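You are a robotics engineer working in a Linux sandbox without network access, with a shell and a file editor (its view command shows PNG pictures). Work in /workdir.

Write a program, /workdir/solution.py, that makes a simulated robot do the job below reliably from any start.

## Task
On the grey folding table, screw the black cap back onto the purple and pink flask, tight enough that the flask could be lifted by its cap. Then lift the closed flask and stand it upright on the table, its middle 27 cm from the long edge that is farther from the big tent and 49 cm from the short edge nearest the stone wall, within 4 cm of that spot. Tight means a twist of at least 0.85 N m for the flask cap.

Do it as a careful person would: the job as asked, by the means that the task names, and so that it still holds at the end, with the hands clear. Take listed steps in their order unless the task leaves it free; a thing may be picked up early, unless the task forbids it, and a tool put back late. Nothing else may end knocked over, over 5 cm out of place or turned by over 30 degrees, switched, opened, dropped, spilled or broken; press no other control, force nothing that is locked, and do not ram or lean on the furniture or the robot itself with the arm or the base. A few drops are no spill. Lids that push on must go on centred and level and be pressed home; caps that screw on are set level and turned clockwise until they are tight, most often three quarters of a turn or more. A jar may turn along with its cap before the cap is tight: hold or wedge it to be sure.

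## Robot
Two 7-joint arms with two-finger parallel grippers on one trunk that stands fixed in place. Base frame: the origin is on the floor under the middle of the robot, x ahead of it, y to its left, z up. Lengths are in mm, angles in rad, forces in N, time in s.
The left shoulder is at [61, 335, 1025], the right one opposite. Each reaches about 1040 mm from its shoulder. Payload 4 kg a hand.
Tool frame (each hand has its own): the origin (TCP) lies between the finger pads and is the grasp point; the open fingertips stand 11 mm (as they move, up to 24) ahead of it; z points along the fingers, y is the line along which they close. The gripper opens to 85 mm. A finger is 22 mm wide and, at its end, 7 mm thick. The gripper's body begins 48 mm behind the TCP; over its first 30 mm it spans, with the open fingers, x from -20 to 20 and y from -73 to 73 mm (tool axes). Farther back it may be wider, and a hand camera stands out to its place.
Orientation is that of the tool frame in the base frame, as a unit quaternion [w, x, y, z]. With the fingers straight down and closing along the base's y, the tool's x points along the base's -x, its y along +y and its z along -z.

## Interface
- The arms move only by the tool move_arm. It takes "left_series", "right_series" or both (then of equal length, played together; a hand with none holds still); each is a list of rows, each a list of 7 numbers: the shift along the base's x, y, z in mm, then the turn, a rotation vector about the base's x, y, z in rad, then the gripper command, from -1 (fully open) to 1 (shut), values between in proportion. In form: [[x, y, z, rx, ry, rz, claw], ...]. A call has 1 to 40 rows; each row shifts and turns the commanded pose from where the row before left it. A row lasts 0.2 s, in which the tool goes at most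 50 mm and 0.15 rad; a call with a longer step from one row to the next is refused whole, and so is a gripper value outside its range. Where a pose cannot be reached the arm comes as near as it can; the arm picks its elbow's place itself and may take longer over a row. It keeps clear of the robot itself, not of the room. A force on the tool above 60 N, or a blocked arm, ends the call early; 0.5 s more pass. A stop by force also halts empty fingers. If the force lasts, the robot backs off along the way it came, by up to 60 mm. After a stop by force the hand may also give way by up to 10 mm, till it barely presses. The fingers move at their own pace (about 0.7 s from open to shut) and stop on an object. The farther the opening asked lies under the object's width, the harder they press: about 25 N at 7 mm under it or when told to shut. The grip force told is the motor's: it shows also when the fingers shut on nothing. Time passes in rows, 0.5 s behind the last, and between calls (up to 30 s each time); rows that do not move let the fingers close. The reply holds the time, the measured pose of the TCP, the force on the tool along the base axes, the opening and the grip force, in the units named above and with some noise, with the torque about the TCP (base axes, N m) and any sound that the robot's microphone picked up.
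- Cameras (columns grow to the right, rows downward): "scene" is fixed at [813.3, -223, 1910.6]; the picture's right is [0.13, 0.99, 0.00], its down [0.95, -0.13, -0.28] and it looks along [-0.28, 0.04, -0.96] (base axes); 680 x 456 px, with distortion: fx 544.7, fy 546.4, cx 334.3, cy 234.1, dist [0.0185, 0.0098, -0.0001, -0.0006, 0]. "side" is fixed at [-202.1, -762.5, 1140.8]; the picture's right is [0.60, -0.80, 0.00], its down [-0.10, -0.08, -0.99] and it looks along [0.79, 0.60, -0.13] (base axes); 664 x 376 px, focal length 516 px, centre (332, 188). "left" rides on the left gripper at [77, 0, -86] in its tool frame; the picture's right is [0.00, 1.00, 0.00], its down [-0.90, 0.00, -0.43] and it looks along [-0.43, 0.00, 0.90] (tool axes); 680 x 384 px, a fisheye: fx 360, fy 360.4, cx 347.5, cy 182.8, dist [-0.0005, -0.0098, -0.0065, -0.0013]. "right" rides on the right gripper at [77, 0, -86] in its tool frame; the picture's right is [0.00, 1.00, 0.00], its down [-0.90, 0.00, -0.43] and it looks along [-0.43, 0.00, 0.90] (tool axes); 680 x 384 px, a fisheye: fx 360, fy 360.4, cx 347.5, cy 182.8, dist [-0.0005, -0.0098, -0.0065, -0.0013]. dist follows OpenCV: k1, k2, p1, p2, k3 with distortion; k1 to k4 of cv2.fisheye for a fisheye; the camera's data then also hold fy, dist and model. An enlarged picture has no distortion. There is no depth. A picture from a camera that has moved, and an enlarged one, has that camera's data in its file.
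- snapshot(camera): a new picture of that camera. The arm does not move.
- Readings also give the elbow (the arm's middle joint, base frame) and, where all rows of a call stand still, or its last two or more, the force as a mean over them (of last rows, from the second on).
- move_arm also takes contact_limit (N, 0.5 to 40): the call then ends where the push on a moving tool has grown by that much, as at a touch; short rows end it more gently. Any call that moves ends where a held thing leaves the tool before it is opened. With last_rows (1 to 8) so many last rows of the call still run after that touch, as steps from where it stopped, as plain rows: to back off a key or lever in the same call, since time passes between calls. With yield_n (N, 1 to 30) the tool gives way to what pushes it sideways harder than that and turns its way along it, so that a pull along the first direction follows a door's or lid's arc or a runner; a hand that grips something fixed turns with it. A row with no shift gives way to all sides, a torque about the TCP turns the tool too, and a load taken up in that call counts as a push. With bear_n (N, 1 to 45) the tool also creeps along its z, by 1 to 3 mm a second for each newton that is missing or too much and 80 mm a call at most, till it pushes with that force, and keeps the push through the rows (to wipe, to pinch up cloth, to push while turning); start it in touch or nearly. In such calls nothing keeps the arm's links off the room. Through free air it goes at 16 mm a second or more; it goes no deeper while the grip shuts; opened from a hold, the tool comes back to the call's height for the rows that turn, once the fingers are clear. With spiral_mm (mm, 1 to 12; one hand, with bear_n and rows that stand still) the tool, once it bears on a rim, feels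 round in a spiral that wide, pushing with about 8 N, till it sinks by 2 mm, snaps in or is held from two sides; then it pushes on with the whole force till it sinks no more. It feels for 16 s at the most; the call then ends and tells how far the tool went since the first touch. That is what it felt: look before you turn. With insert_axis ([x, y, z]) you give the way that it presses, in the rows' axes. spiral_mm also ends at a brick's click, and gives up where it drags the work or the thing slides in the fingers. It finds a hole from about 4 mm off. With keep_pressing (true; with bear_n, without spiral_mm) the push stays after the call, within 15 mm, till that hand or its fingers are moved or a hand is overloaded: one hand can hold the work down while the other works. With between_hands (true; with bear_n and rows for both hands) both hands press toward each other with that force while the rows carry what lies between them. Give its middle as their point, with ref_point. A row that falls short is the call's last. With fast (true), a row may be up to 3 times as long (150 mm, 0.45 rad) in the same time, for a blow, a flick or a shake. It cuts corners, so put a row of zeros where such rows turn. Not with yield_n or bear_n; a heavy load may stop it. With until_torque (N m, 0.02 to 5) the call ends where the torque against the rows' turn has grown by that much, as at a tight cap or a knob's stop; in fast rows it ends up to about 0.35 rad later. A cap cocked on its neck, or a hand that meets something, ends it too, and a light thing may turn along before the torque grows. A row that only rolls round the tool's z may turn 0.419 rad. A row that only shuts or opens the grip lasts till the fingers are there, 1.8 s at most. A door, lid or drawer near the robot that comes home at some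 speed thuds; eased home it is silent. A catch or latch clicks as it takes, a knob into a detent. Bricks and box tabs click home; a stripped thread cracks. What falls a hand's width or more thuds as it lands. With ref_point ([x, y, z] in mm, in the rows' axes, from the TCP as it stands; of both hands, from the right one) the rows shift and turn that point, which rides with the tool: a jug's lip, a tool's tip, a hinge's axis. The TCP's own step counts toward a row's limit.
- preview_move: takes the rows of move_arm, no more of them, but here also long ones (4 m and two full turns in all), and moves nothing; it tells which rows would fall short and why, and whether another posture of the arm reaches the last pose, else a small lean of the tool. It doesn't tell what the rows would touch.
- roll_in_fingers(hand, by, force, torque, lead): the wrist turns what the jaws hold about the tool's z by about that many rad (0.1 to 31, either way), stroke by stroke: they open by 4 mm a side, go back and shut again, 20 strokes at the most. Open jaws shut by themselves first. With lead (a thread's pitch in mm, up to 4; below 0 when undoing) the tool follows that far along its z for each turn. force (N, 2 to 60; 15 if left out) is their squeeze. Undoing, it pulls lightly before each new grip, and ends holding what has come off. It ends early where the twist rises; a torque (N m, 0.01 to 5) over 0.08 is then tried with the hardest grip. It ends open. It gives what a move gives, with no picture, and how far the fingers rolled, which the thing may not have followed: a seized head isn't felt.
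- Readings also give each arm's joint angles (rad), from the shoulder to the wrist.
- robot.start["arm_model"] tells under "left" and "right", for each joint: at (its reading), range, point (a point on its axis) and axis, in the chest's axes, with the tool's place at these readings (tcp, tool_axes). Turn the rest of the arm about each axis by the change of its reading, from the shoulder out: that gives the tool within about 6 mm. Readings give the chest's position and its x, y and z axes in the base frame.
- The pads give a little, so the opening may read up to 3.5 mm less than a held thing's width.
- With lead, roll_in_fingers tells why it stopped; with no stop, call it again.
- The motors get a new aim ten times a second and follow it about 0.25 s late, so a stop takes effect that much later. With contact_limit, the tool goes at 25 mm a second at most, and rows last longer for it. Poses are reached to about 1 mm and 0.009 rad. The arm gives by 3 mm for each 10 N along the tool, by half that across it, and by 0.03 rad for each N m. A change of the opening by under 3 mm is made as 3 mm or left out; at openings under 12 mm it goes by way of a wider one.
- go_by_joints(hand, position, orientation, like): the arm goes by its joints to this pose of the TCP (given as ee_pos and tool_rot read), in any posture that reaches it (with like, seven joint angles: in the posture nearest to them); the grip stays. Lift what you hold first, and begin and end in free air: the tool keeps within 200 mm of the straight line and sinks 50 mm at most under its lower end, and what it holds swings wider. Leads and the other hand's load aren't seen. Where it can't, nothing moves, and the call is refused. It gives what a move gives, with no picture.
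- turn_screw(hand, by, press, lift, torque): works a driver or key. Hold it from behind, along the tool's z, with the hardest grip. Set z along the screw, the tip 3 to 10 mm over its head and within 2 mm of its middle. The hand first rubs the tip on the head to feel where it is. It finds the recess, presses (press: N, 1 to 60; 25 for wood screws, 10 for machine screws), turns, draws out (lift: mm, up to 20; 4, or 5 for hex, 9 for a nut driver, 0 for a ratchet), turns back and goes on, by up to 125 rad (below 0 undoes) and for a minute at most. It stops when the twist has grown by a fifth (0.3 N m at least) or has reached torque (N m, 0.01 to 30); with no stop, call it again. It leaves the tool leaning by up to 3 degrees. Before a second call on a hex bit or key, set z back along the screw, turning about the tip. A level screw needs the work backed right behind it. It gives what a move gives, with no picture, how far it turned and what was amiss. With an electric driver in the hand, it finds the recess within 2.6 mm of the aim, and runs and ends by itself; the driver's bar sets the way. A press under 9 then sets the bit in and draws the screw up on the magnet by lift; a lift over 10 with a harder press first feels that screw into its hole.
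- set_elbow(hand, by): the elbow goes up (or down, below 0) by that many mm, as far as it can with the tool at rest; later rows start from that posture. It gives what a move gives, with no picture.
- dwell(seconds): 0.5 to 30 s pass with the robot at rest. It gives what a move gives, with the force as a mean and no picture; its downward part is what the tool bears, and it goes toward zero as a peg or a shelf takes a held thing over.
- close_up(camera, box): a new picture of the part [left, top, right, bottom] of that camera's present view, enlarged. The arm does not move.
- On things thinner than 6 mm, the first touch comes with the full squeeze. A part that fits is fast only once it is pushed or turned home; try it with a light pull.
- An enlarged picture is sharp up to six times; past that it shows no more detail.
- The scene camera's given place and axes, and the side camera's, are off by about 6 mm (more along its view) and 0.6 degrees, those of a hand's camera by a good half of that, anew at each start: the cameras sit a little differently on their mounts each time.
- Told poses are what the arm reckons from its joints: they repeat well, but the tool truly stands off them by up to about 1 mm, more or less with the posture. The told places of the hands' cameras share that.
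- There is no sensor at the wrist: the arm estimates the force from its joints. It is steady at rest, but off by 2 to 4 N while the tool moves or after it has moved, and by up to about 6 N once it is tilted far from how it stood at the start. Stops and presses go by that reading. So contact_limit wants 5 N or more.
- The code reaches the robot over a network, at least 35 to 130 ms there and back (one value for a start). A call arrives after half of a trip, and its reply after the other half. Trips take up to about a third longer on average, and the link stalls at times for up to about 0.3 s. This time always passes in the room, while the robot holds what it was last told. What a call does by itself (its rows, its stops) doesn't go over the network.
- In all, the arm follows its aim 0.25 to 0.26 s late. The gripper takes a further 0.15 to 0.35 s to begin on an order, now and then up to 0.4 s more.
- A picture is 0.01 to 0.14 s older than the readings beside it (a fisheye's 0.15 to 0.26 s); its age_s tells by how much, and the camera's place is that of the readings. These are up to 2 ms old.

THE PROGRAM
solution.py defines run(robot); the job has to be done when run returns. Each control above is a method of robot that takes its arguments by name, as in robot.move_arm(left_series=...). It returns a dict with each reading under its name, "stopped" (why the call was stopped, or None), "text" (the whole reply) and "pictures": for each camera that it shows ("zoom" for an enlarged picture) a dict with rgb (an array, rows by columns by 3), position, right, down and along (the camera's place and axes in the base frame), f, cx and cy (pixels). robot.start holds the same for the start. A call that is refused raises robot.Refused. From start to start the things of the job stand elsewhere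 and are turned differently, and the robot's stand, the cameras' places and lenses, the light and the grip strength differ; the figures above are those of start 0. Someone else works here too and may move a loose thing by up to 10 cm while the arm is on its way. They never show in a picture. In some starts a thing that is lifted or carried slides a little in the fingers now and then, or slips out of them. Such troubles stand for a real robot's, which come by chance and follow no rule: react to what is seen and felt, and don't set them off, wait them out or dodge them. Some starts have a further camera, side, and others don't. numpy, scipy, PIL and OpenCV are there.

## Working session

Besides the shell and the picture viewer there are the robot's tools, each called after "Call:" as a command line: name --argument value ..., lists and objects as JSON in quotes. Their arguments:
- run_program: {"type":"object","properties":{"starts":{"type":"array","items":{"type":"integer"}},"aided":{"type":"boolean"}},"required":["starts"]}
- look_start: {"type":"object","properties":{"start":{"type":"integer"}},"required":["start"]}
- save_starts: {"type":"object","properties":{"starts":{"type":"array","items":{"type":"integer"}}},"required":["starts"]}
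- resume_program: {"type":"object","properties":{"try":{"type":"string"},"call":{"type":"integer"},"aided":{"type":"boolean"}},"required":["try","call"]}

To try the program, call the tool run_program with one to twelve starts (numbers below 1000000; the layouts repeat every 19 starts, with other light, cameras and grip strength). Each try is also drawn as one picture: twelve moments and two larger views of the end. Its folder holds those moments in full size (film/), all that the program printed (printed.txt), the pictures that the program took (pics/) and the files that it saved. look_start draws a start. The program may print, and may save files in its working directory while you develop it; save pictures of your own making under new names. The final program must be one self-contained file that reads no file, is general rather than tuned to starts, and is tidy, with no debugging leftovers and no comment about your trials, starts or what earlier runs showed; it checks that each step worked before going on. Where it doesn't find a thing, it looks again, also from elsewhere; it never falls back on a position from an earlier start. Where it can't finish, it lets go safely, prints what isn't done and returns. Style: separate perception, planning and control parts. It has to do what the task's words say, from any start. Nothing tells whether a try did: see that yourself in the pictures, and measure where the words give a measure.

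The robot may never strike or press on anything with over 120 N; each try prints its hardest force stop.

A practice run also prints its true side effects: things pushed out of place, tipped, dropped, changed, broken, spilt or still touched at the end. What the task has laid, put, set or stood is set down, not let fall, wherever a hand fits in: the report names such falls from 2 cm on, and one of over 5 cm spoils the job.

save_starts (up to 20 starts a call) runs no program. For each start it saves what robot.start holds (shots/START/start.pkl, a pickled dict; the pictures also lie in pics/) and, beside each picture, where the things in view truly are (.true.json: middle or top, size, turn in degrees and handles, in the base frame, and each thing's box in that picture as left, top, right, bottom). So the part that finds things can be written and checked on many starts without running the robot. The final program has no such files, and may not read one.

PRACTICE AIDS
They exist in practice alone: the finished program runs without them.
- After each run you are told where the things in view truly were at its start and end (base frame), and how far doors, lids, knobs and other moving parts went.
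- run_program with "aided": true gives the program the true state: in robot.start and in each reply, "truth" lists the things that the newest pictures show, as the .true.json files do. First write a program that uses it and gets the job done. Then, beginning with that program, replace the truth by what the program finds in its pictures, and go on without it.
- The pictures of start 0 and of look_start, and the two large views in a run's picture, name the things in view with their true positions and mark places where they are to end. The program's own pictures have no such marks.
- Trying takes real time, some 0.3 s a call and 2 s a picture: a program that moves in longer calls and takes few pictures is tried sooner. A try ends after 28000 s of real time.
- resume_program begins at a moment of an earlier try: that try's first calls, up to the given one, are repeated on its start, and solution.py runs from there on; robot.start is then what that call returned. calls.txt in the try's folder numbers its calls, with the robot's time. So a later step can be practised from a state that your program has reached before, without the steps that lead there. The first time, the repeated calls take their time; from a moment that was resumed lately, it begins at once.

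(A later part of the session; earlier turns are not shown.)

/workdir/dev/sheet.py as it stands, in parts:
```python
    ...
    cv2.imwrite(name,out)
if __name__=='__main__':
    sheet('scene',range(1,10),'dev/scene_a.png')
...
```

View /workdir/dev/side_a.png

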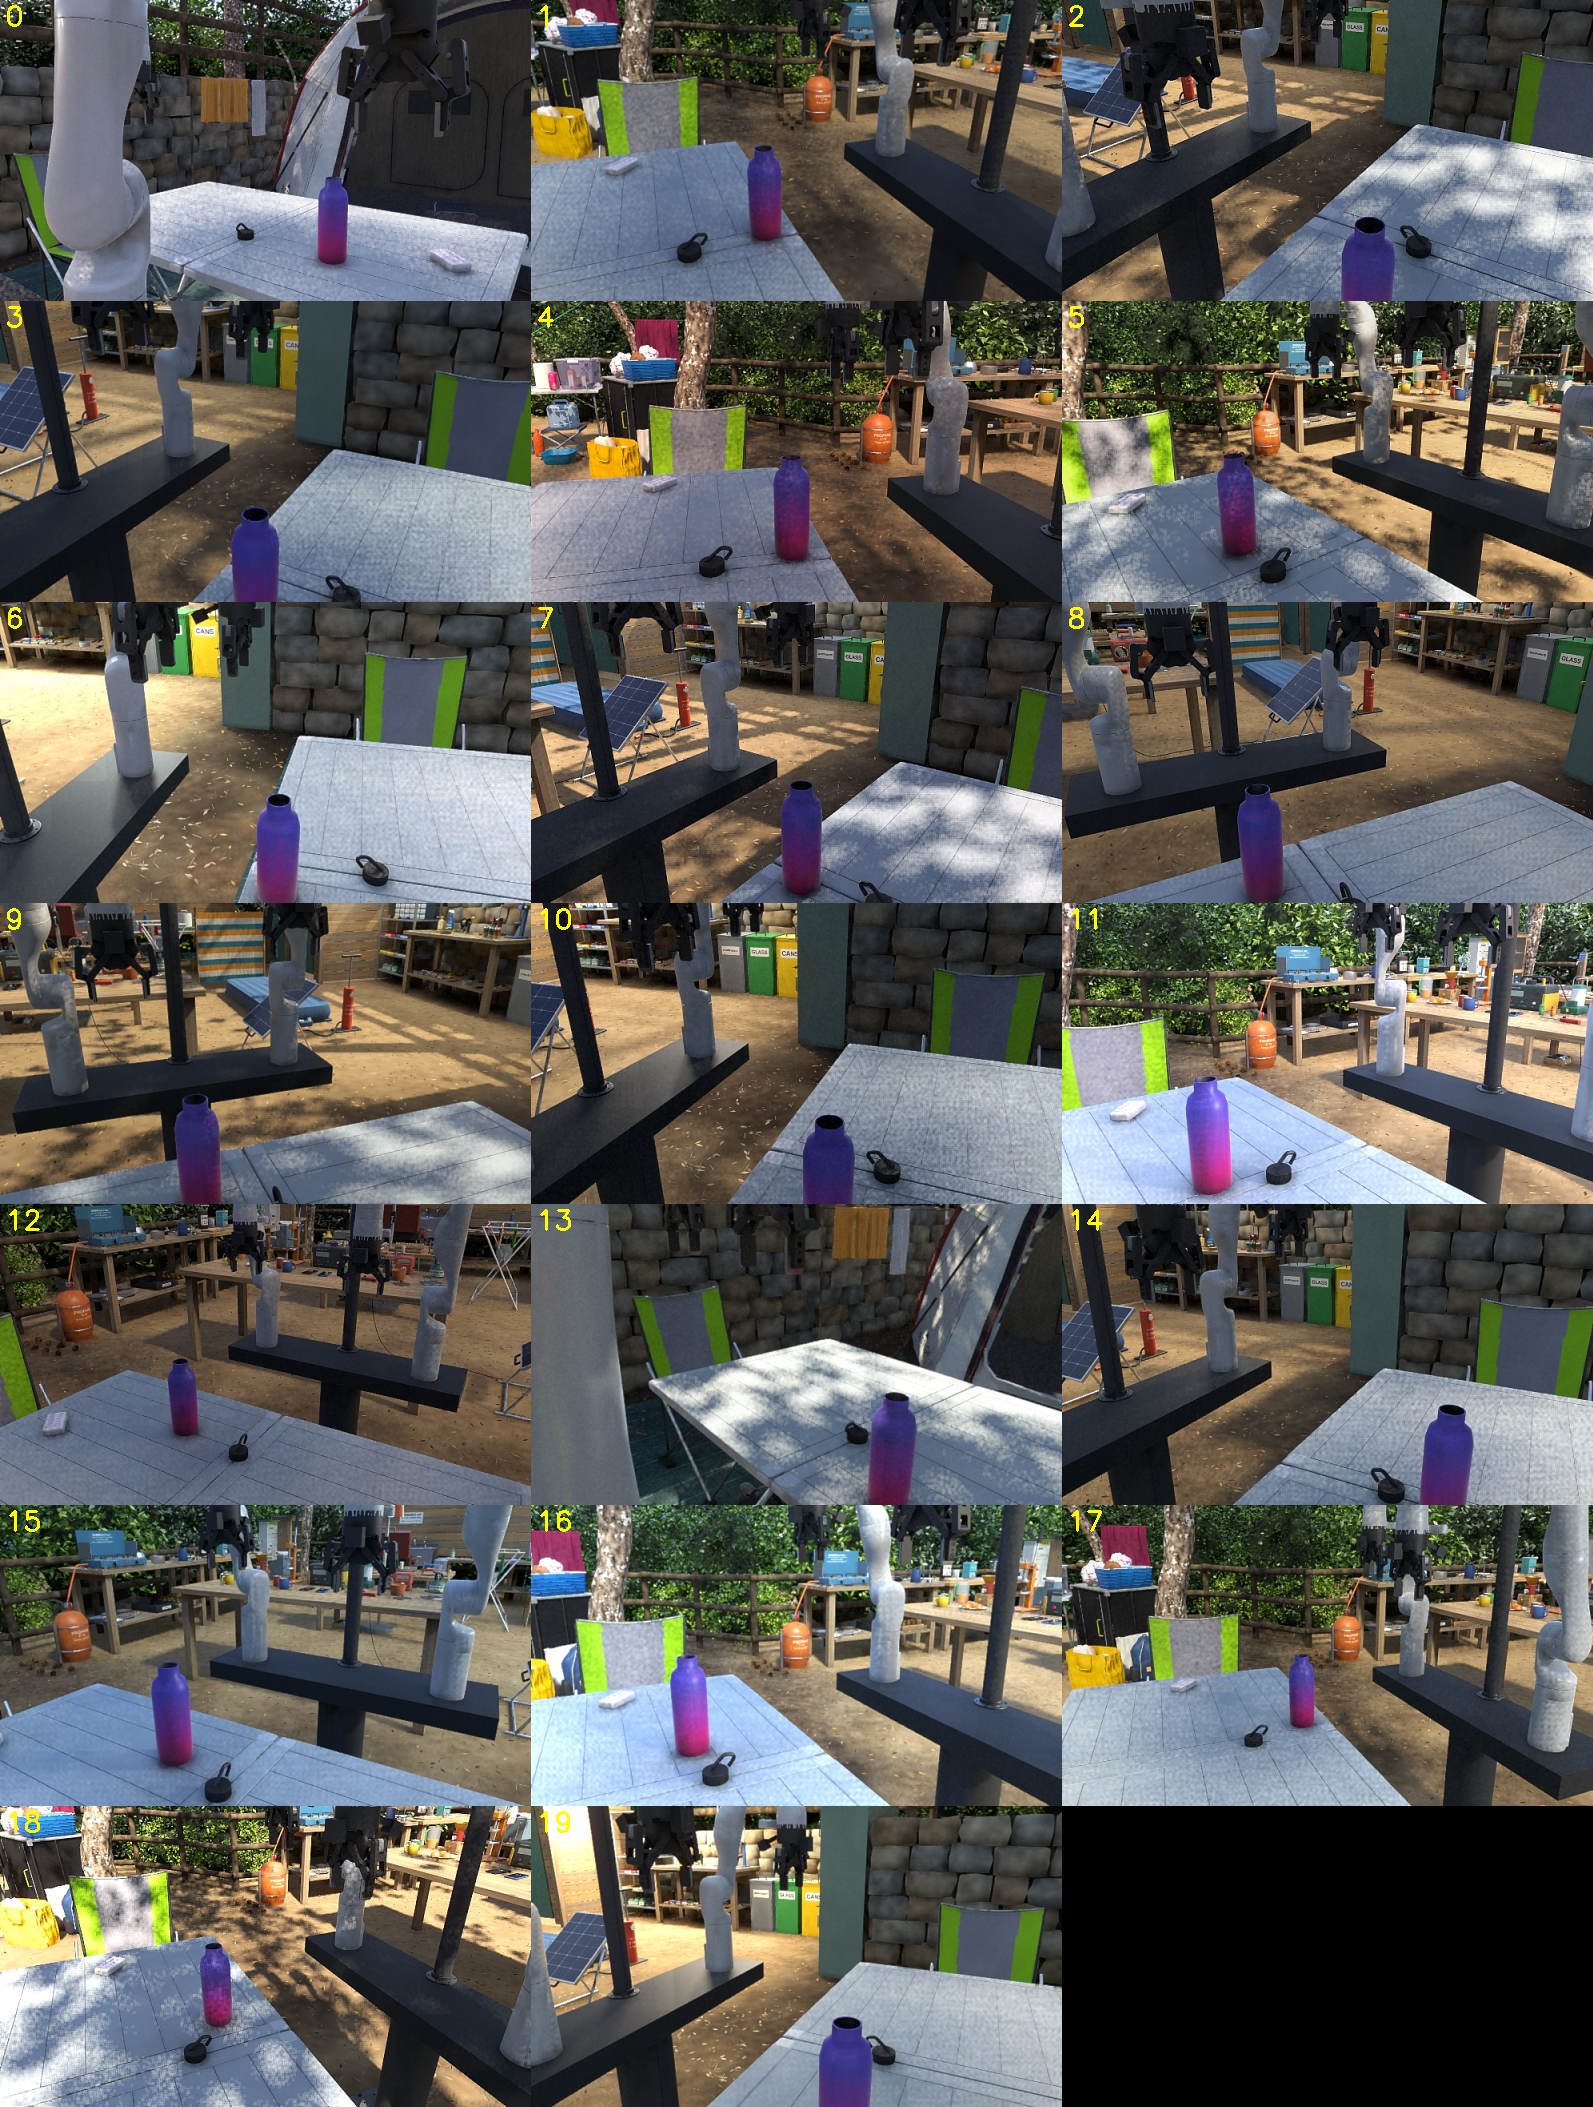

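View /workdir/dev/left_a.png

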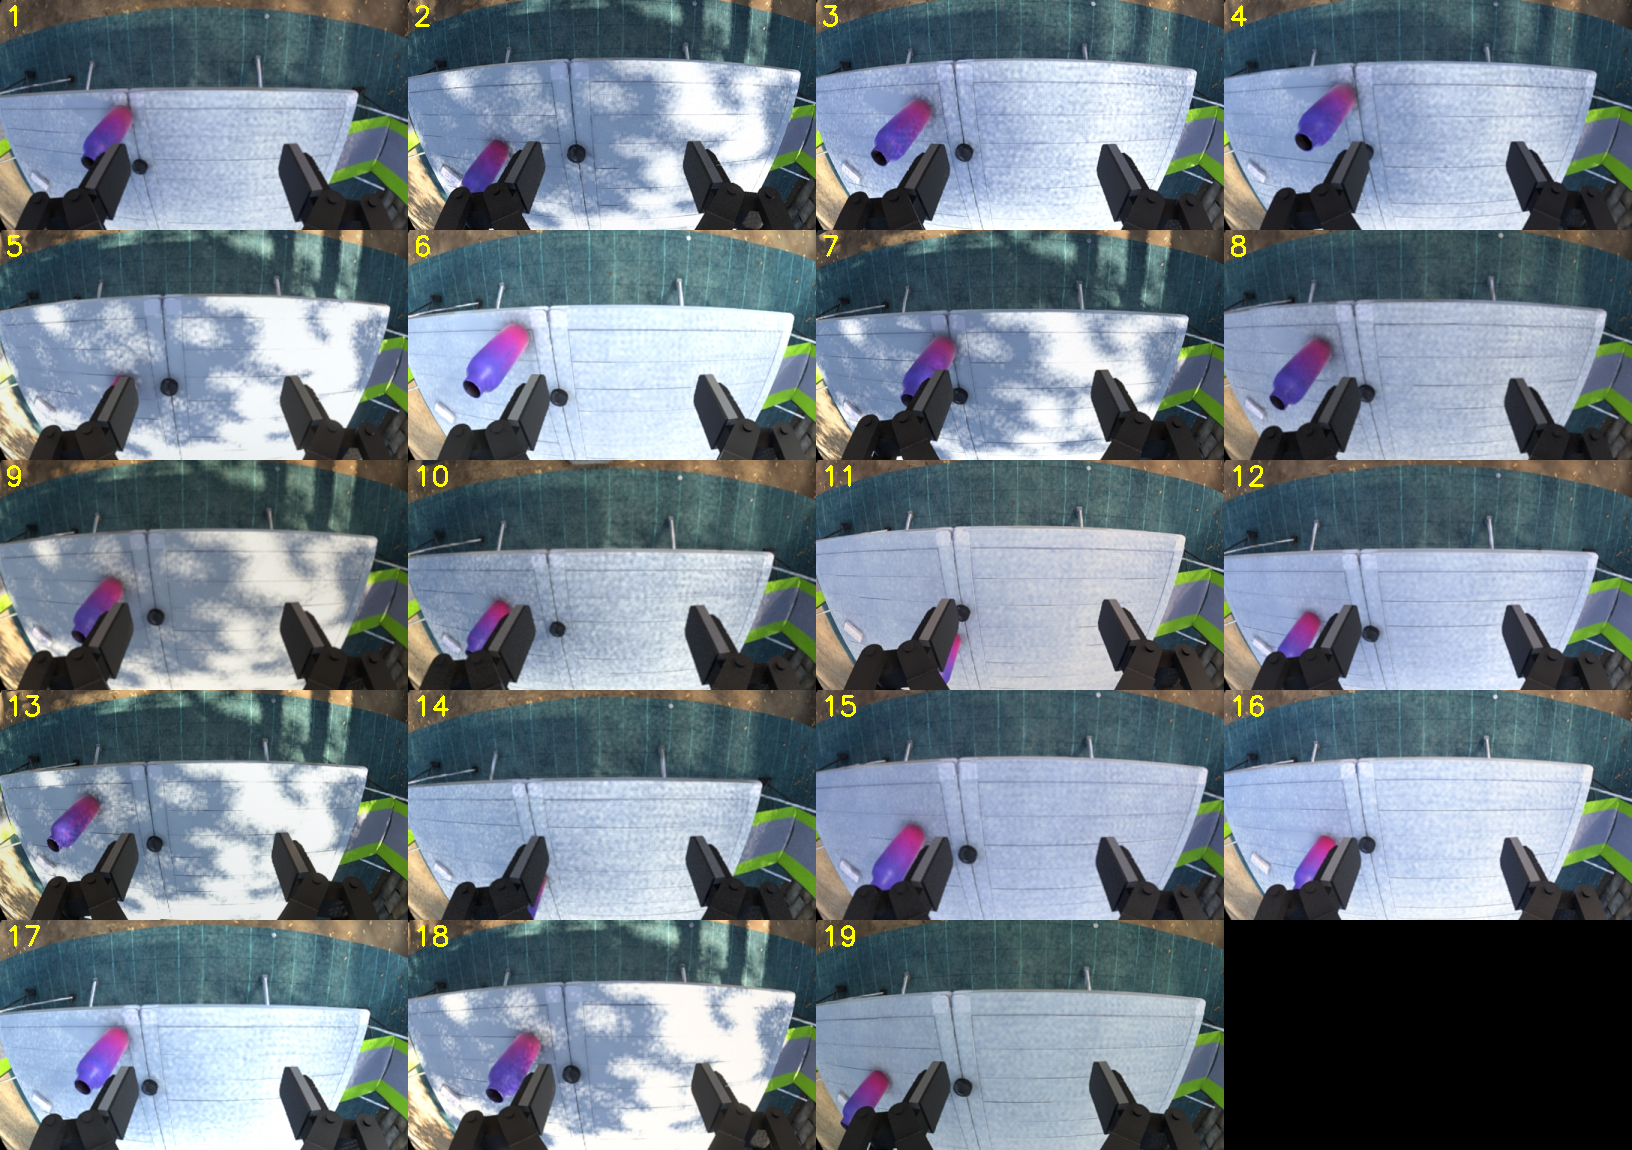

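```bash
cd /workdir; cat > dev/cam.py <<'E'
import numpy as np,cv2,pickle,json,glob
from PIL import Image
class Cam:
    def __init__(s,p):
        s.rgb=p.get('rgb'); s.pos=np.array(p['position'],float)
        s.R=np.array([p['right'],p['down'],p['along']],float)
        s.f=p['f']; s.fy=p.get('fy',p['f']); s.cx=p['cx']; s.cy=p['cy']
        s.model=p.get('model'); s.dist=np.array(p.get('dist',[]),float) if p.get('dist') is not None else np.array([])
        s.K=np.array([[s.f,0,s.cx],[0,s.fy,s.cy],[0,0,1.]])
    def project(s,P):
        P=np.asarray(P,float); q=(P-s.pos)@s.R.T
        x,y,z=q[...,0],q[...,1],q[...,2]
        if s.model=='fisheye':
            r=np.hypot(x,y)+1e-12; t=np.arctan2(r,z); k=s.dist; t2=t*t
            d=t*(1+t2*(k[0]+t2*(k[1]+t2*(k[2]+t2*k[3]))))
            a,b=x/r*d,y/r*d
        else:
            a,b=x/z,y/z
            if len(s.dist):
                k1,k2,p1,p2,k3=s.dist; r2=a*a+b*b; g=1+r2*(k1+r2*(k2+r2*k3))
                a,b=a*g+2*p1*a*b+p2*(r2+2*a*a), b*g+p1*(r2+2*b*b)+2*p2*a*b
        return np.stack([s.f*a+s.cx,s.fy*b+s.cy],-1)
    def rays(s,uv):
        uv=np.asarray(uv,float).reshape(-1,1,2)
        if s.model=='fisheye': n=cv2.fisheye.undistortPoints(uv,s.K,s.dist)
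        else: n=cv2.undistortPoints(uv,s.K,s.dist if len(s.dist) else None)
        d=np.c_[n.reshape(-1,2),np.ones(len(uv))]@s.R
        return d/np.linalg.norm(d,axis=1,keepdims=True)
    def on_z(s,uv,z):
        d=s.rays(uv); return s.pos+d*((z-s.pos[2])/d[:,2])[:,None]
def start(i): return pickle.load(open(f'/workdir/shots/{i}/start.pkl','rb'))
def truth(i):
    th={}
    for f in glob.glob(f'/workdir/shots/{i}/pics/*.true.json'):
        for t in json.load(open(f))['things']: th[t['name']]=t
    return th
def load(png):
    p=json.load(open(png[:-4]+'.json')); p['rgb']=np.array(Image.open(png).convert('RGB')); return p
def ortho(c,z,x0,x1,y0,y1,res):
    X,Y=np.meshgrid(np.arange(x1,x0,-res),np.arange(y1,y0,-res),indexing='ij')
    uv=c.project(np.stack([X,Y,np.full_like(X,z,dtype=float)],-1)).astype(np.float32)
    return cv2.remap(c.rgb,uv[...,0],uv[...,1],cv2.INTER_LINEAR)
E
cd dev; python3 -c "
from cam import *
ims=[]
for i,cn in [(0,'scene'),(0,'left'),(7,'scene'),(14,'left')]:
    d=start(i); c=Cam(d['pictures'][cn]); t=truth(i)['grey folding table']['top']
    im=ortho(c,720,400,1350,-800,800,2.)
    f=lambda x,y:(int((800-y)/2),int((1350-x)/2))
    cv2.rectangle(im,f(t[0]-360,t[1]-640),f(t[0]+360,t[1]+640),(255,0,0),1)
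    cv2.putText(im,f'{i} {cn}',(5,25),0,0.8,(255,255,0),2)
    ims.append(im)
cv2.imwrite('o.png',np.vstack([np.hstack(ims[:2]),np.hstack(ims[2:])])[:,:,::-1])
"
```

```text
(no output)
```

View /workdir/dev/o.png

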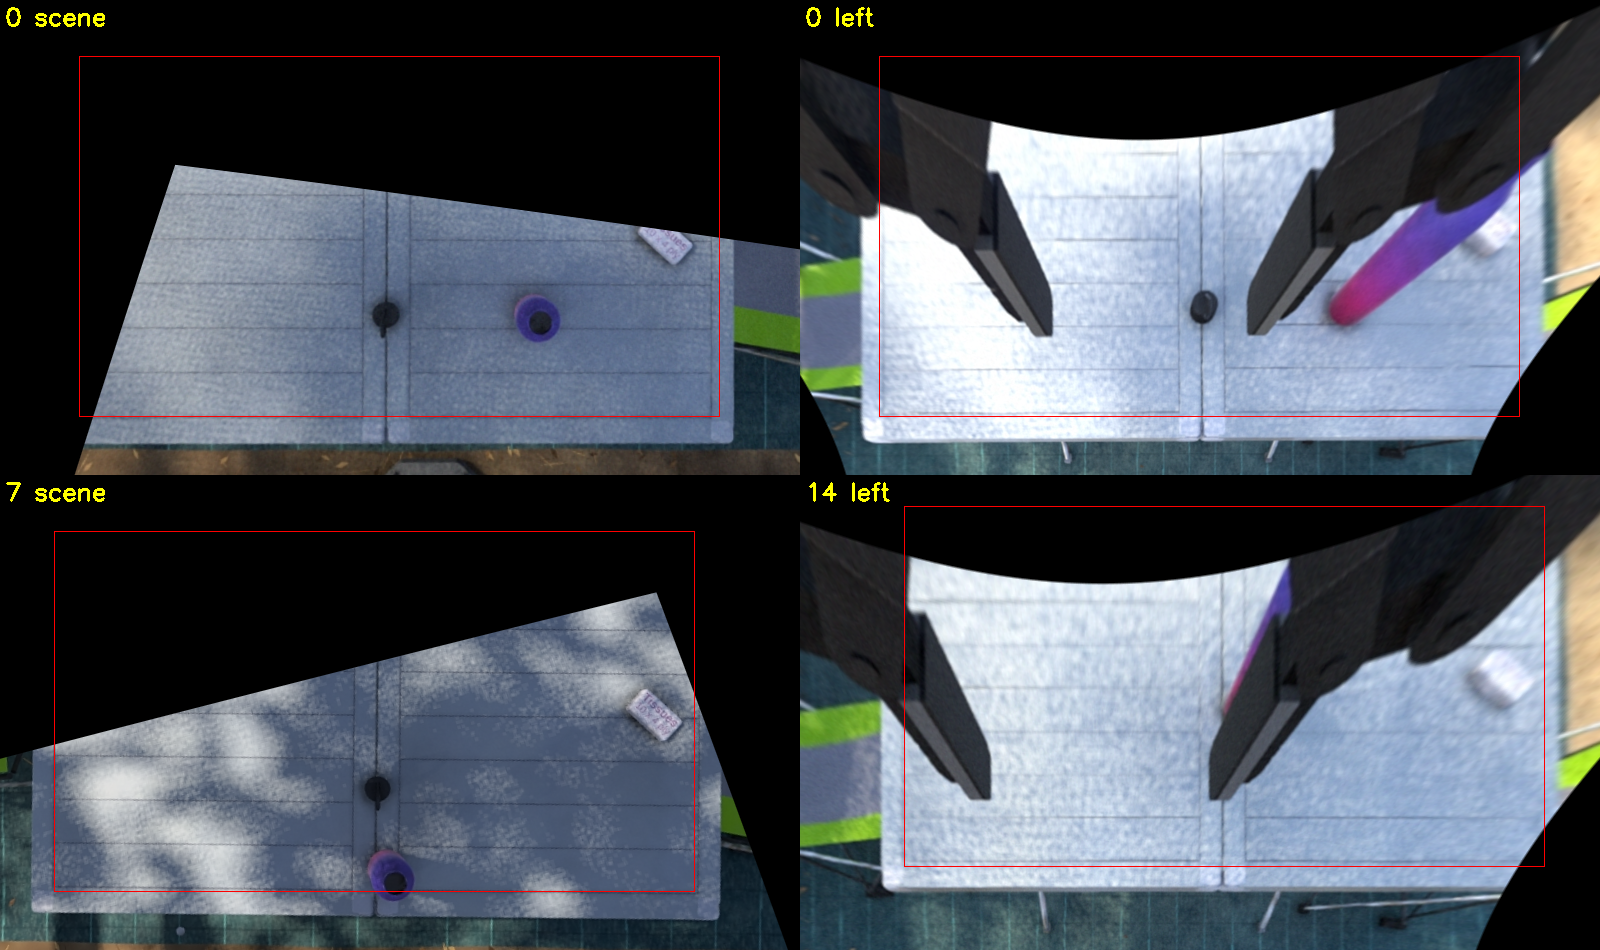

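Call:
look_start --start 14

```text
clock: 0.0
left_ee_pos: [414.7, 198.6, 1142.2]
left_tool_rot: [0.0, 0.0, 1.0, 0.0]
left_force: [0.0, 0.0, 0.0]
left_moment: [0.0, 0.0, 0.0]
left_opening: 85.1
left_grasp_force: 0.0
left_joint angles: [0.031, 0.175, -0.4, 1.372, 0.068, 1.607, 2.719]
left_elbow: [130.9, 334.0, 1439.9]
right_ee_pos: [416.9, -194.2, 1103.2]
right_tool_rot: [0.0, 0.001, 1.0, 0.0]
right_force: [0.0, 0.0, 0.0]
right_moment: [0.0, 0.0, 0.0]
right_opening: 85.1
right_grasp_force: 0.1
right_joint angles: [-0.408, 0.307, -1.052, 1.47, 0.265, 1.518, 2.503]
right_elbow: [168.1, -386.1, 1428.1]
chest position: [-0.1, -0.0, 1024.8]
chest axes: [[1.0, -0.0004, 0.0], [0.0004, 1.0, 0.0], [0.0, 0.0, 1.0]]
pictures: runs/002_start14/pics/000_scene.png, runs/002_start14/pics/000_right.png, runs/002_start14/pics/000_left.png, runs/002_start14/pics/000_side.png
```

View /workdir/runs/002_start14/pics/000_left.png

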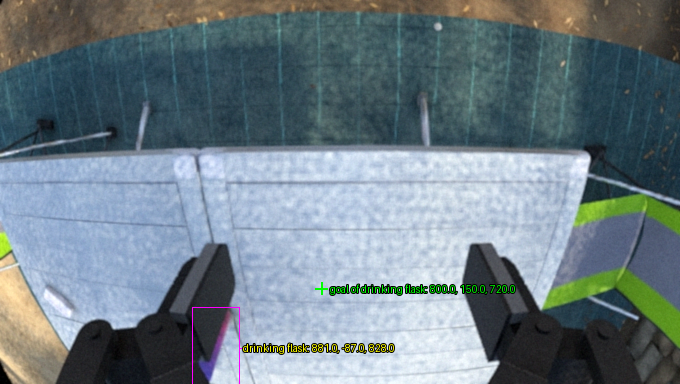

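```bash
cd /workdir; cat > solution.py <<'E'
import numpy as np
from scipy.spatial.transform import Rotation as Rot
def R_of(q): return Rot.from_quat([q[1],q[2],q[3],q[0]])
class A:
    def __init__(s,robot): s.r=robot; s.st=robot.start
    def go(s,h,p,R,claw=-1):
        p0=np.array(s.st[h+'_ee_pos']); R0=R_of(s.st[h+'_tool_rot'])
        d=np.array(p)-p0; w=(R*R0.inv()).as_rotvec()
        n=int(max(np.linalg.norm(d)/40,np.linalg.norm(w)/0.14))+1
        s.st=s.r.move_arm(**{h+'_series':[[*(d/n),*(w/n),claw]]*n+[[0]*6+[claw]]*2})
        print(h,s.st[h+'_ee_pos'],s.st[h+'_tool_rot'],s.st[h+'_joint angles'],s.st['stopped'],list(s.st['pictures']))
DOWN=Rot.from_quat([0,1,0,0])
def run(robot):
    a=A(robot)
    cap=np.array([722,27,720.])
    # camera looks at cap from several sides
    for yaw,pitch,dist in [(0,0,120),(-1.57,0,120),(-1.57,0.7,110),(-0.8,0.0,60)]:
        R=Rot.from_euler('z',yaw)*Rot.from_euler('y',-pitch)*DOWN
        p=cap+[0,0,25]+R.apply([25,0,-dist])
        a.go('left',p,R)
        z=robot.close_up(camera='left',box=[220,110,480,310])
    print(a.st['text'])
    print(z['text'], {k:v for k,v in z['pictures']['zoom'].items() if k!='rgb'}, z['pictures']['zoom']['rgb'].shape)
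    z=robot.close_up(camera='side',box=[380,210,460,340])
    z=robot.close_up(camera='side',box=[275,265,335,315])
    z=robot.close_up(camera='scene',box=[270,315,340,385])
    print(z['text'])
    p=robot.preview_move(right_series=[[300,200,-100,0,0,0,-1],[0,0,0,0,-1.57,0,-1],[500,0,0,0,0,0,-1]])
    print(p)
E
```

```text
(no output)
```

Call:
run_program --starts '[0]' --aided true

```text
start 0: the program ran to its end; ended at 9 s after 12 calls; force stops 0; side effects: none; picture: runs/003_start0/film.png
truly, at the start (base frame, mm): drinking flask middle [733.0, -288.0, 828.0], turned 122.0 degrees; grey folding table top [877.0, 1.0, 720.0], turned -180.0 degrees
truly, at the end (base frame, mm): drinking flask middle [733.0, -288.0, 828.0], turned 122.0 degrees; grey folding table top [877.0, 1.0, 720.0], turned -180.0 degrees; flask cap middle [721.0, 0.0, 747.0], turned 180.0 degrees; grey folding table middle [877.0, 1.0, 359.0], turned -180.0 degrees
 [705.2, 36.0, 865.2] [-0.001, 0.267, 0.964, 0.0] [0.307, 1.368, -1.487, 0.307, 1.428, 1.74, 3.063] None []
left [708.7, 50.7, 854.9] [0.047, 0.349, 0.935, -0.045] [0.094, 1.438, -1.758, 0.686, 1.587, 1.667, 3.061] None []
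left [708.0, 52.0, 851.7] [0.047, 0.348, 0.935, -0.045] [0.089, 1.442, -1.752, 0.698, 1.585, 1.663, 3.054] None []
clock: 8.2
left_ee_pos: [708.0, 52.0, 851.7]
left_tool_rot: [0.047, 0.348, 0.935, -0.045]
left_force: [0.2, -0.3, 1.1]
left_moment: [0.17, -0.02, 0.0]
left_opening: 85.0
left_grasp_force: 0.0
left_joint angles: [0.089, 1.442, -1.752, 0.698, 1.585, 1.663, 3.054]
left_elbow: [475.9, 305.9, 1085.0]
left hand out of reach, approached as far as the arm can: row 1 (row 1: joint 7 at its end (1 is at the shoulder); short by 22.0 mm and 0.07 rad)
right_ee_pos: [277.8, -599.4, 1110.9]
right_tool_rot: [0.001, 0.0, 1.0, -0.001]
right_force: [0.1, 0.4, 0.0]
right_moment: [0.03, 0.0, 0.06]
right_opening: 85.0
right_grasp_force: 0.0
right_joint angles: [-0.977, 0.08, -0.091, 1.567, 0.007, 1.492, -2.255]
right_elbow: [74.0, -360.2, 1444.0]
left joints allow a turn about the tool's z of: [0.0, -6.109]
chest position: [-0.1, 0.2, 1024.8]
chest axes: [[1.0, 0.0, 0.0], [0.0, 1.0, 0.0], [0.0, 0.0, 1.0]]
2.39 times; it has an f, cx and cy of its own {'position': array([645.4, 111.1, 927.8]), 'right': array([ 0.6541,  0.7545, -0.0534]), 'down': array([ 0.6572, -0.5321,  0.5338]), 'along': array([ 0.3744, -0.3844, -0.8438]), 'f': 859.4, 'cx': 332.8, 'cy': 265.8, 'age_s': 0.166} (680, 680, 3)
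6.54 times; it has an f, cx and cy of its own
{'stopped': None, 'text': 'right hand would fall short: row 2 (row 2: joint 4 at its end (1 is at the shoulder); short by 0.0 mm and 0.227 rad; another posture of the arm reaches the last pose)', 'right hand would fall short': 'row 2 (row 2: joint 4 at its end (1 is at the shoulder); short by 0.0 mm and 0.227 rad; another posture of the arm reaches the last pose)', 'truth': [{'name': 'drinking flask', 'centre': [733.0, -288.0, 828.0], 'size': [76.0, 74.0, 217.0], 'yaw': 122.0, 'tilt': 0, 'foot_top_z': [720.0, 937.0]}, {'name': 'grey folding table', 'top': [877.0, 1.0, 720.0], 'size': [720.0, 1280.0], 'yaw': -180.0}, {'name': 'flask cap', 'centre': [721.0, 0.0, 747.0], 'size': [69.0, 50.0, 55.0], 'yaw': 180.0, 'tilt': 0, 'foot_top_z': [720.0, 775.0]}, {'name': 'grey folding table', 'centre': [877.0, 1.0, 359.0], 'size': [800.0, 1376.0, 723.0], 'yaw': -180.0, 'tilt': 0, 'foot_top_z': [-3.0, 720.0]}], 'pictures': {}}
```

```bash
cd /workdir; ls runs/003_start0 runs/003_start0/pics; cat runs/003_start0/calls.txt; head -c 1500 runs/003_start0/printed.txt; cat > dev/mont.py <<'E'
import sys,cv2,numpy as np
def mont(ims,cols,w,name):
    out=[]
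    for im in ims:
        lab=None
        if isinstance(im,str): lab='/'.join(im.split('/')[-3::2]); im=cv2.imread(im)
        im=cv2.resize(im,(w,int(im.shape[0]*w/im.shape[1])),interpolation=cv2.INTER_AREA)
        if lab: cv2.putText(im,lab,(3,14),0,0.45,(0,255,255),1)
        out.append(im)
    rows=[]
    for r in range(0,len(out),cols):
        row=out[r:r+cols]; h=max(i.shape[0] for i in row)
        c=np.zeros((h,w*cols,3),np.uint8)
        for k,i in enumerate(row): c[:i.shape[0],k*w:(k+1)*w]=i
        rows.append(c)
    cv2.imwrite(name,np.vstack(rows))
if __name__=='__main__': mont(sys.argv[3:],int(sys.argv[1]),int(sys.argv[2]),'/workdir/dev/m.png')
E
python3 dev/mont.py 4 400 runs/003_start0/pics/*zoom*.png
```

```text
runs/003_start0:
calls.txt
film
film.png
pics
printed.txt
solution.py

runs/003_start0/pics:
000_left.json
000_left.png
000_right.json
000_right.png
000_scene.json
000_scene.png
000_side.json
000_side.png
002_zoom.json
002_zoom.png
005_zoom.json
005_zoom.png
007_zoom.json
007_zoom.png
009_zoom.json
009_zoom.png
010_zoom.json
010_zoom.png
011_zoom.json
011_zoom.png
012_zoom.json
012_zoom.png
1 2.9 s move_arm
2 3.0 s close_up
3 5.9 s move_arm
4 6.0 s close_up
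5 7.3 s move_arm
6 7.4 s close_up
7 8.2 s move_arm
8 8.3 s close_up
9 8.5 s close_up
10 8.6 s close_up
11 8.7 s close_up
12 8.8 s preview_move
left [697.3, 26.4, 865.8] [0.001, 0.0, 1.0, 0.0] [0.387, 1.213, -0.346, 0.382, 0.325, 1.566, 2.628] None []
left [705.2, 36.0, 865.2] [-0.001, 0.267, 0.964, 0.0] [0.307, 1.368, -1.487, 0.307, 1.428, 1.74, 3.063] None []
left [708.7, 50.7, 854.9] [0.047, 0.349, 0.935, -0.045] [0.094, 1.438, -1.758, 0.686, 1.587, 1.667, 3.061] None []
left [708.0, 52.0, 851.7] [0.047, 0.348, 0.935, -0.045] [0.089, 1.442, -1.752, 0.698, 1.585, 1.663, 3.054] None []
clock: 8.2
left_ee_pos: [708.0, 52.0, 851.7]
left_tool_rot: [0.047, 0.348, 0.935, -0.045]
left_force: [0.2, -0.3, 1.1]
left_moment: [0.17, -0.02, 0.0]
left_opening: 85.0
left_grasp_force: 0.0
left_joint angles: [0.089, 1.442, -1.752, 0.698, 1.585, 1.663, 3.054]
left_elbow: [475.9, 305.9, 1085.0]
left hand out of reach, approached as far as the arm can: row 1 (row 1: joint 7 at its end (1 is at the shoulder); short by 22.0 mm and 0.07 rad)
right_ee_pos: [277.8, -599.4, 1110.9]
right_tool_rot: [0.001, 0.0, 1.0, -0.001]
right_force: [0.1, 0.4, 0.0]
right_moment: [0.03, 0.0, 0.06]
right_opening: 85.0
right_grasp_force: 0.0
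right_joint angles: [-0.977, 0.08, -0.091, 1.567, 0.007, 1.492, -2.255]
right_elbow: [74.0, -360.2, 1444.0]
left joints allow a turn about the tool's z of: [0.0, -6.109]
chest position: [-0.1, 0.2, 1024.8]
chest axes: [[1.0, 0.0, 0.0], [0.0, 1.0, 0.0], [0.0, 0.0, 1.0]]
2.39 times; it has an f, cx and cy of its own {'position': array([645.4, 111.1, 927.8]), 'right': array([ 0.6541,  0.7545, -0.0534]), 'down': array([ 0.6
```

View /workdir/dev/m.png

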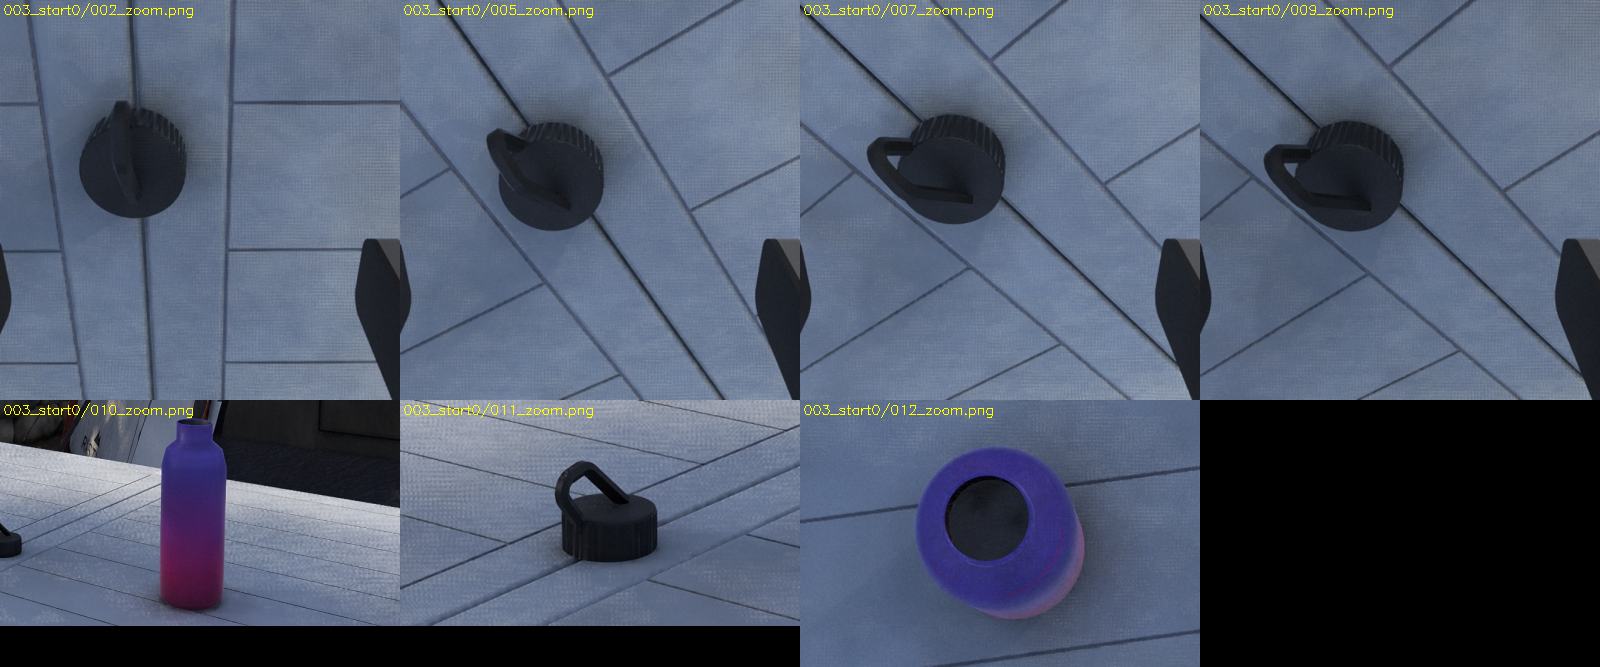

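```bash
cd /workdir/dev; cat > kin.py <<'E'
import numpy as np
from scipy.spatial.transform import Rotation as Rot
def rodrigues(axis, angle):
    x, y, z = axis
    K = np.array([[0, -z, y], [z, 0, -x], [-y, x, 0]])
    return np.eye(3) + np.sin(angle) * K + (1 - np.cos(angle)) * (K @ K)
def tool_axes(azimuth, lean, camera_out=True):
    """Fingers lean from straight down toward the azimuth; jaws level."""
    h = np.array([np.cos(azimuth), np.sin(azimuth), 0.0])
    z = np.sin(lean) * h - np.cos(lean) * np.array([0,0,1.])
    x = np.cos(lean) * h + np.sin(lean) * np.array([0,0,1.])
    if not camera_out: x = -x
    return np.column_stack([x, np.cross(z, x), z])
class Kin:
    def __init__(s, start, hand):
        m = start['arm_model'][hand]
        C = np.array(start['chest axes']).T; o = np.array(start['chest position'])
        s.at = np.array(m['at']); s.lo, s.hi = np.array(m['range']).T
        s.points = np.array(m['point']) @ C.T + o
        a = np.array(m['axis']) @ C.T; s.axes = a / np.linalg.norm(a, axis=1, keepdims=True)
        s.tcp = C @ m['tcp'] + o; s.R0 = C @ np.array(m['tool_axes']).T
    def fk(s, q):
        R = np.eye(3); t = np.zeros(3); P = []; A = []
        for p, a, d in zip(s.points, s.axes, q - s.at):
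            P.append(R @ p + t); A.append(R @ a)
            Rj = rodrigues(a, d); t = R @ (p - Rj @ p) + t; R = R @ Rj
        return R @ s.tcp + t, R @ s.R0, np.array(P), np.array(A)
    def ik(s, p, R, q, it=80, margin=0.05):
        q = np.array(q, float)
        for _ in range(it):
            p1, R1, P, A = s.fk(q)
            e = np.r_[(p - p1) / 300, Rot.from_matrix(R @ R1.T).as_rotvec()]
            if np.abs(e).max() < 2e-3: return q
            J = np.vstack([np.cross(A, p1 - P).T / 300, A.T])
            free=np.ones(7,bool)
            for _ in range(2):
                Jf=J*free
                dq = Jf.T @ np.linalg.solve(Jf @ Jf.T + 2e-3 * np.eye(6), e)
                free&=~(((q<=s.lo+margin)&(dq<0))|((q>=s.hi-margin)&(dq>0)))
            q = np.clip(q + dq * min(1, 0.4 / np.abs(dq).max()), s.lo + margin, s.hi - margin)
        return None
E
python3 -c "
from cam import *; from kin import *
np.set_printoptions(precision=2,suppress=True,linewidth=160)
for i in range(0,20,2):
    d=start(i)
    for h in ['left','right']:
        p=d['pictures'][h]; q=d[h+'_tool_rot']; R=Rot.from_quat([*q[1:],q[0]]).as_matrix()
        print(i,h,R.T@(p['position']-d[h+'_ee_pos']),R.T@p['along'],p['f'],p['cx'],p['cy'],p.get('model'),p['rgb'].shape,d[h+'_joint angles'])
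d=start(1); k=Kin(d,'right'); rng=np.random.default_rng(0)
for P,az in [((560,-50,825),0.8),((560,-50,825),1.2),((797,249,825),0.7),((881,-87,825),0.6),((733,-288,825),0.5)]:
    print(P,az)
    for seed in [(-0.3,0.5,0,2,0,-1,0),(-0.3,0.5,0,2,1.5,1,0),(-0.3,0.5,0,2,-1.5,1,0),(-0.8,0.9,1,2,0,-1,0)]:
        q=k.ik(np.array(P),tool_axes(az,np.pi/2),seed)
        print('   ',q, None if q is None else k.fk(q)[2][3])
"
```

```text
0 left [ 76.6   0.1 -85.9] [-0.43 -0.    0.9 ] 360.0 347.5 182.8 fisheye (384, 680, 3) [0.192, 0.34, -0.454, 1.36, 0.148, 1.473, 2.505]
0 right [ 75.73   1.33 -85.75] [-0.43 -0.    0.9 ] 360.0 347.5 182.8 fisheye (384, 680, 3) [-0.977, 0.08, -0.091, 1.567, 0.007, 1.492, -2.255]
2 left [ 75.9   -0.25 -85.5 ] [-0.43  0.    0.9 ] 360.0 347.5 182.8 fisheye (384, 680, 3) [0.236, 0.349, -0.429, 1.248, 0.143, 1.574, 2.499]
2 right [ 75.7    1.55 -85.6 ] [-0.43  0.    0.9 ] 360.0 347.5 182.8 fisheye (384, 680, 3) [-0.824, 0.559, -1.459, 1.539, 0.555, 1.538, 2.506]
4 left [ 76.53  -0.21 -85.95] [-0.43  0.    0.9 ] 360.0 347.5 182.8 fisheye (384, 680, 3) [0.141, 0.276, -0.433, 1.3, 0.117, 1.588, 2.588]
4 right [ 75.7    1.55 -85.5 ] [-0.43  0.    0.9 ] 360.0 347.5 182.8 fisheye (384, 680, 3) [-0.178, 0.284, -0.782, 1.452, 0.199, 1.487, 2.539]
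6 left [ 76.37  -0.12 -85.65] [-0.43  0.    0.9 ] 360.0 347.5 182.8 fisheye (384, 680, 3) [-0.553, 0.281, -1.138, 1.541, 0.255, 1.484, 2.55]
6 right [ 75.7   1.7 -85.6] [-0.43  0.    0.9 ] 360.0 347.5 182.8 fisheye (384, 680, 3) [0.658, 0.192, -0.016, 1.258, 0.003, 1.691, 2.468]
8 left [ 76.5   -0.35 -85.7 ] [-0.43 -0.    0.9 ] 360.0 347.5 182.8 fisheye (384, 680, 3) [-0.052, 0.227, -0.557, 1.48, 0.12, 1.468, 2.634]
8 right [ 75.7    1.65 -85.2 ] [-0.43 -0.    0.9 ] 360.0 347.5 182.8 fisheye (384, 680, 3) [-0.426, 0.319, -1.058, 1.56, 0.281, 1.426, 2.489]
10 left [ 76.1  -0.4 -85.8] [-0.43 -0.    0.9 ] 360.0 347.5 182.8 fisheye (384, 680, 3) [0.468, 0.099, -0.143, 1.4, 0.014, 1.644, 2.532]
10 right [ 75.5    1.35 -85.7 ] [-0.43 -0.    0.9 ] 360.0 347.5 182.8 fisheye (384, 680, 3) [-0.557, 0.279, -1.182, 1.377, 0.26, 1.653, 2.552]
12 left [ 76.3  -0.3 -85.7] [-0.43  0.    0.9 ] 360.0 347.5 182.8 fisheye (384, 680, 3) [-0.154, 0.246, -0.707, 1.426, 0.159, 1.527, 2.597]
12 right [ 75.63   1.7  -85.35] [-0.43  0.    0.9 ] 360.0 347.5 182.8 fisheye (384, 680, 3) [-0.473, 0.291, -1.115, 1.401, 0.262, 1.606, 2.527]
14 left [ 76.3   0.  -85.8] [-0.43  0.    0.9 ] 360.0 347.5 182.8 fisheye (384, 680, 3) [0.031, 0.175, -0.4, 1.372, 0.068, 1.607, 2.719]
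14 right [ 75.8    1.25 -85.5 ] [-0.43  0.    0.9 ] 360.0 347.5 182.8 fisheye (384, 680, 3) [-0.408, 0.307, -1.052, 1.47, 0.265, 1.518, 2.503]
16 left [ 76.4   0.  -85.7] [-0.43 -0.    0.9 ] 360.0 347.5 182.8 fisheye (384, 680, 3) [-0.192, 0.223, -0.724, 1.353, 0.148, 1.618, 2.63]
16 right [ 75.7   1.7 -85.7] [-0.43 -0.    0.9 ] 360.0 347.5 182.8 fisheye (384, 680, 3) [-0.288, 0.232, -0.838, 1.368, 0.173, 1.616, 2.613]
18 left [ 76.5   0.  -85.8] [-0.43  0.    0.9 ] 360.0 347.5 182.8 fisheye (384, 680, 3) [0.086, 0.325, -0.579, 1.276, 0.176, 1.592, 2.505]
18 right [ 75.4    1.47 -85.2 ] [-0.43 -0.    0.9 ] 360.0 347.5 182.8 fisheye (384, 680, 3) [-0.258, 0.227, -0.801, 1.326, 0.162, 1.655, 2.625]
(560, -50, 825) 0.8
    [ 0.11  1.36 -0.1   2.18  0.69 -1.82  0.33] [ 469.62 -291.92 1113.28]
    [-0.33  1.54 -0.61  2.17  0.85 -1.37  0.78] [ 455.27 -473.57 1039.46]
    None None
    [-0.6   1.83 -0.95  2.16  0.82 -0.98  1.17] [ 392.44 -567.02  922.87]
(560, -50, 825) 1.2
    [-0.04  1.3  -0.02  1.9   1.23 -1.57  0.06] [ 464.44 -352.03 1138.81]
    [-0.85  2.09 -1.38  1.87  0.44  0.12  1.67] [ 296.37 -614.01  823.27]
    [ 0.31  1.35  0.44  1.91 -2.16  1.98  2.99] [ 454.11 -211.35 1112.49]
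    [-0.77  1.83 -1.12  1.87  1.88 -0.33  0.09] [ 346.44 -620.29  920.91]
(797, 249, 825) 0.7
    [ 0.54  1.51 -0.28  0.92  0.19 -0.83  0.16] [ 423.74 -120.15 1052.29]
    [ 0.86  1.53  0.53  0.94 -0.15 -0.83 -0.43] [ 339.97  -16.11 1039.86]
    None None
    [ 0.32  1.7  -1.    0.91  0.49 -0.7   0.69] [ 459.61 -207.09  976.27]
(881, -87, 825) 0.6
    [ 0.06  1.4  -0.12  1.23  0.6  -1.07 -0.18] [ 474.3  -311.98 1096.19]
    [ 0.09  1.4  -0.06  1.23  0.57 -1.09 -0.22] [ 473.3  -299.67 1097.76]
    [ 0.36  1.44  0.47  1.24 -2.85  1.25  2.56] [ 452.81 -188.42 1077.3 ]
    [-0.2   1.52 -0.66  1.21  0.84 -0.82  0.17] [ 470.45 -419.71 1048.41]
(733, -288, 825) 0.5
    [-0.25  1.29  0.01  1.81  0.76 -1.55 -0.03] [ 450.59 -436.38 1139.53]
    [-0.34  1.3  -0.11  1.81  0.81 -1.47  0.05] [ 439.88 -472.1  1136.77]
    [ 0.01  1.33  0.37  1.82 -2.59  1.76  2.84] [ 469.43 -333.03 1121.88]
    [-0.48  1.34 -0.31  1.8   0.89 -1.33  0.18] [ 419.34 -525.18 1123.9 ]
```

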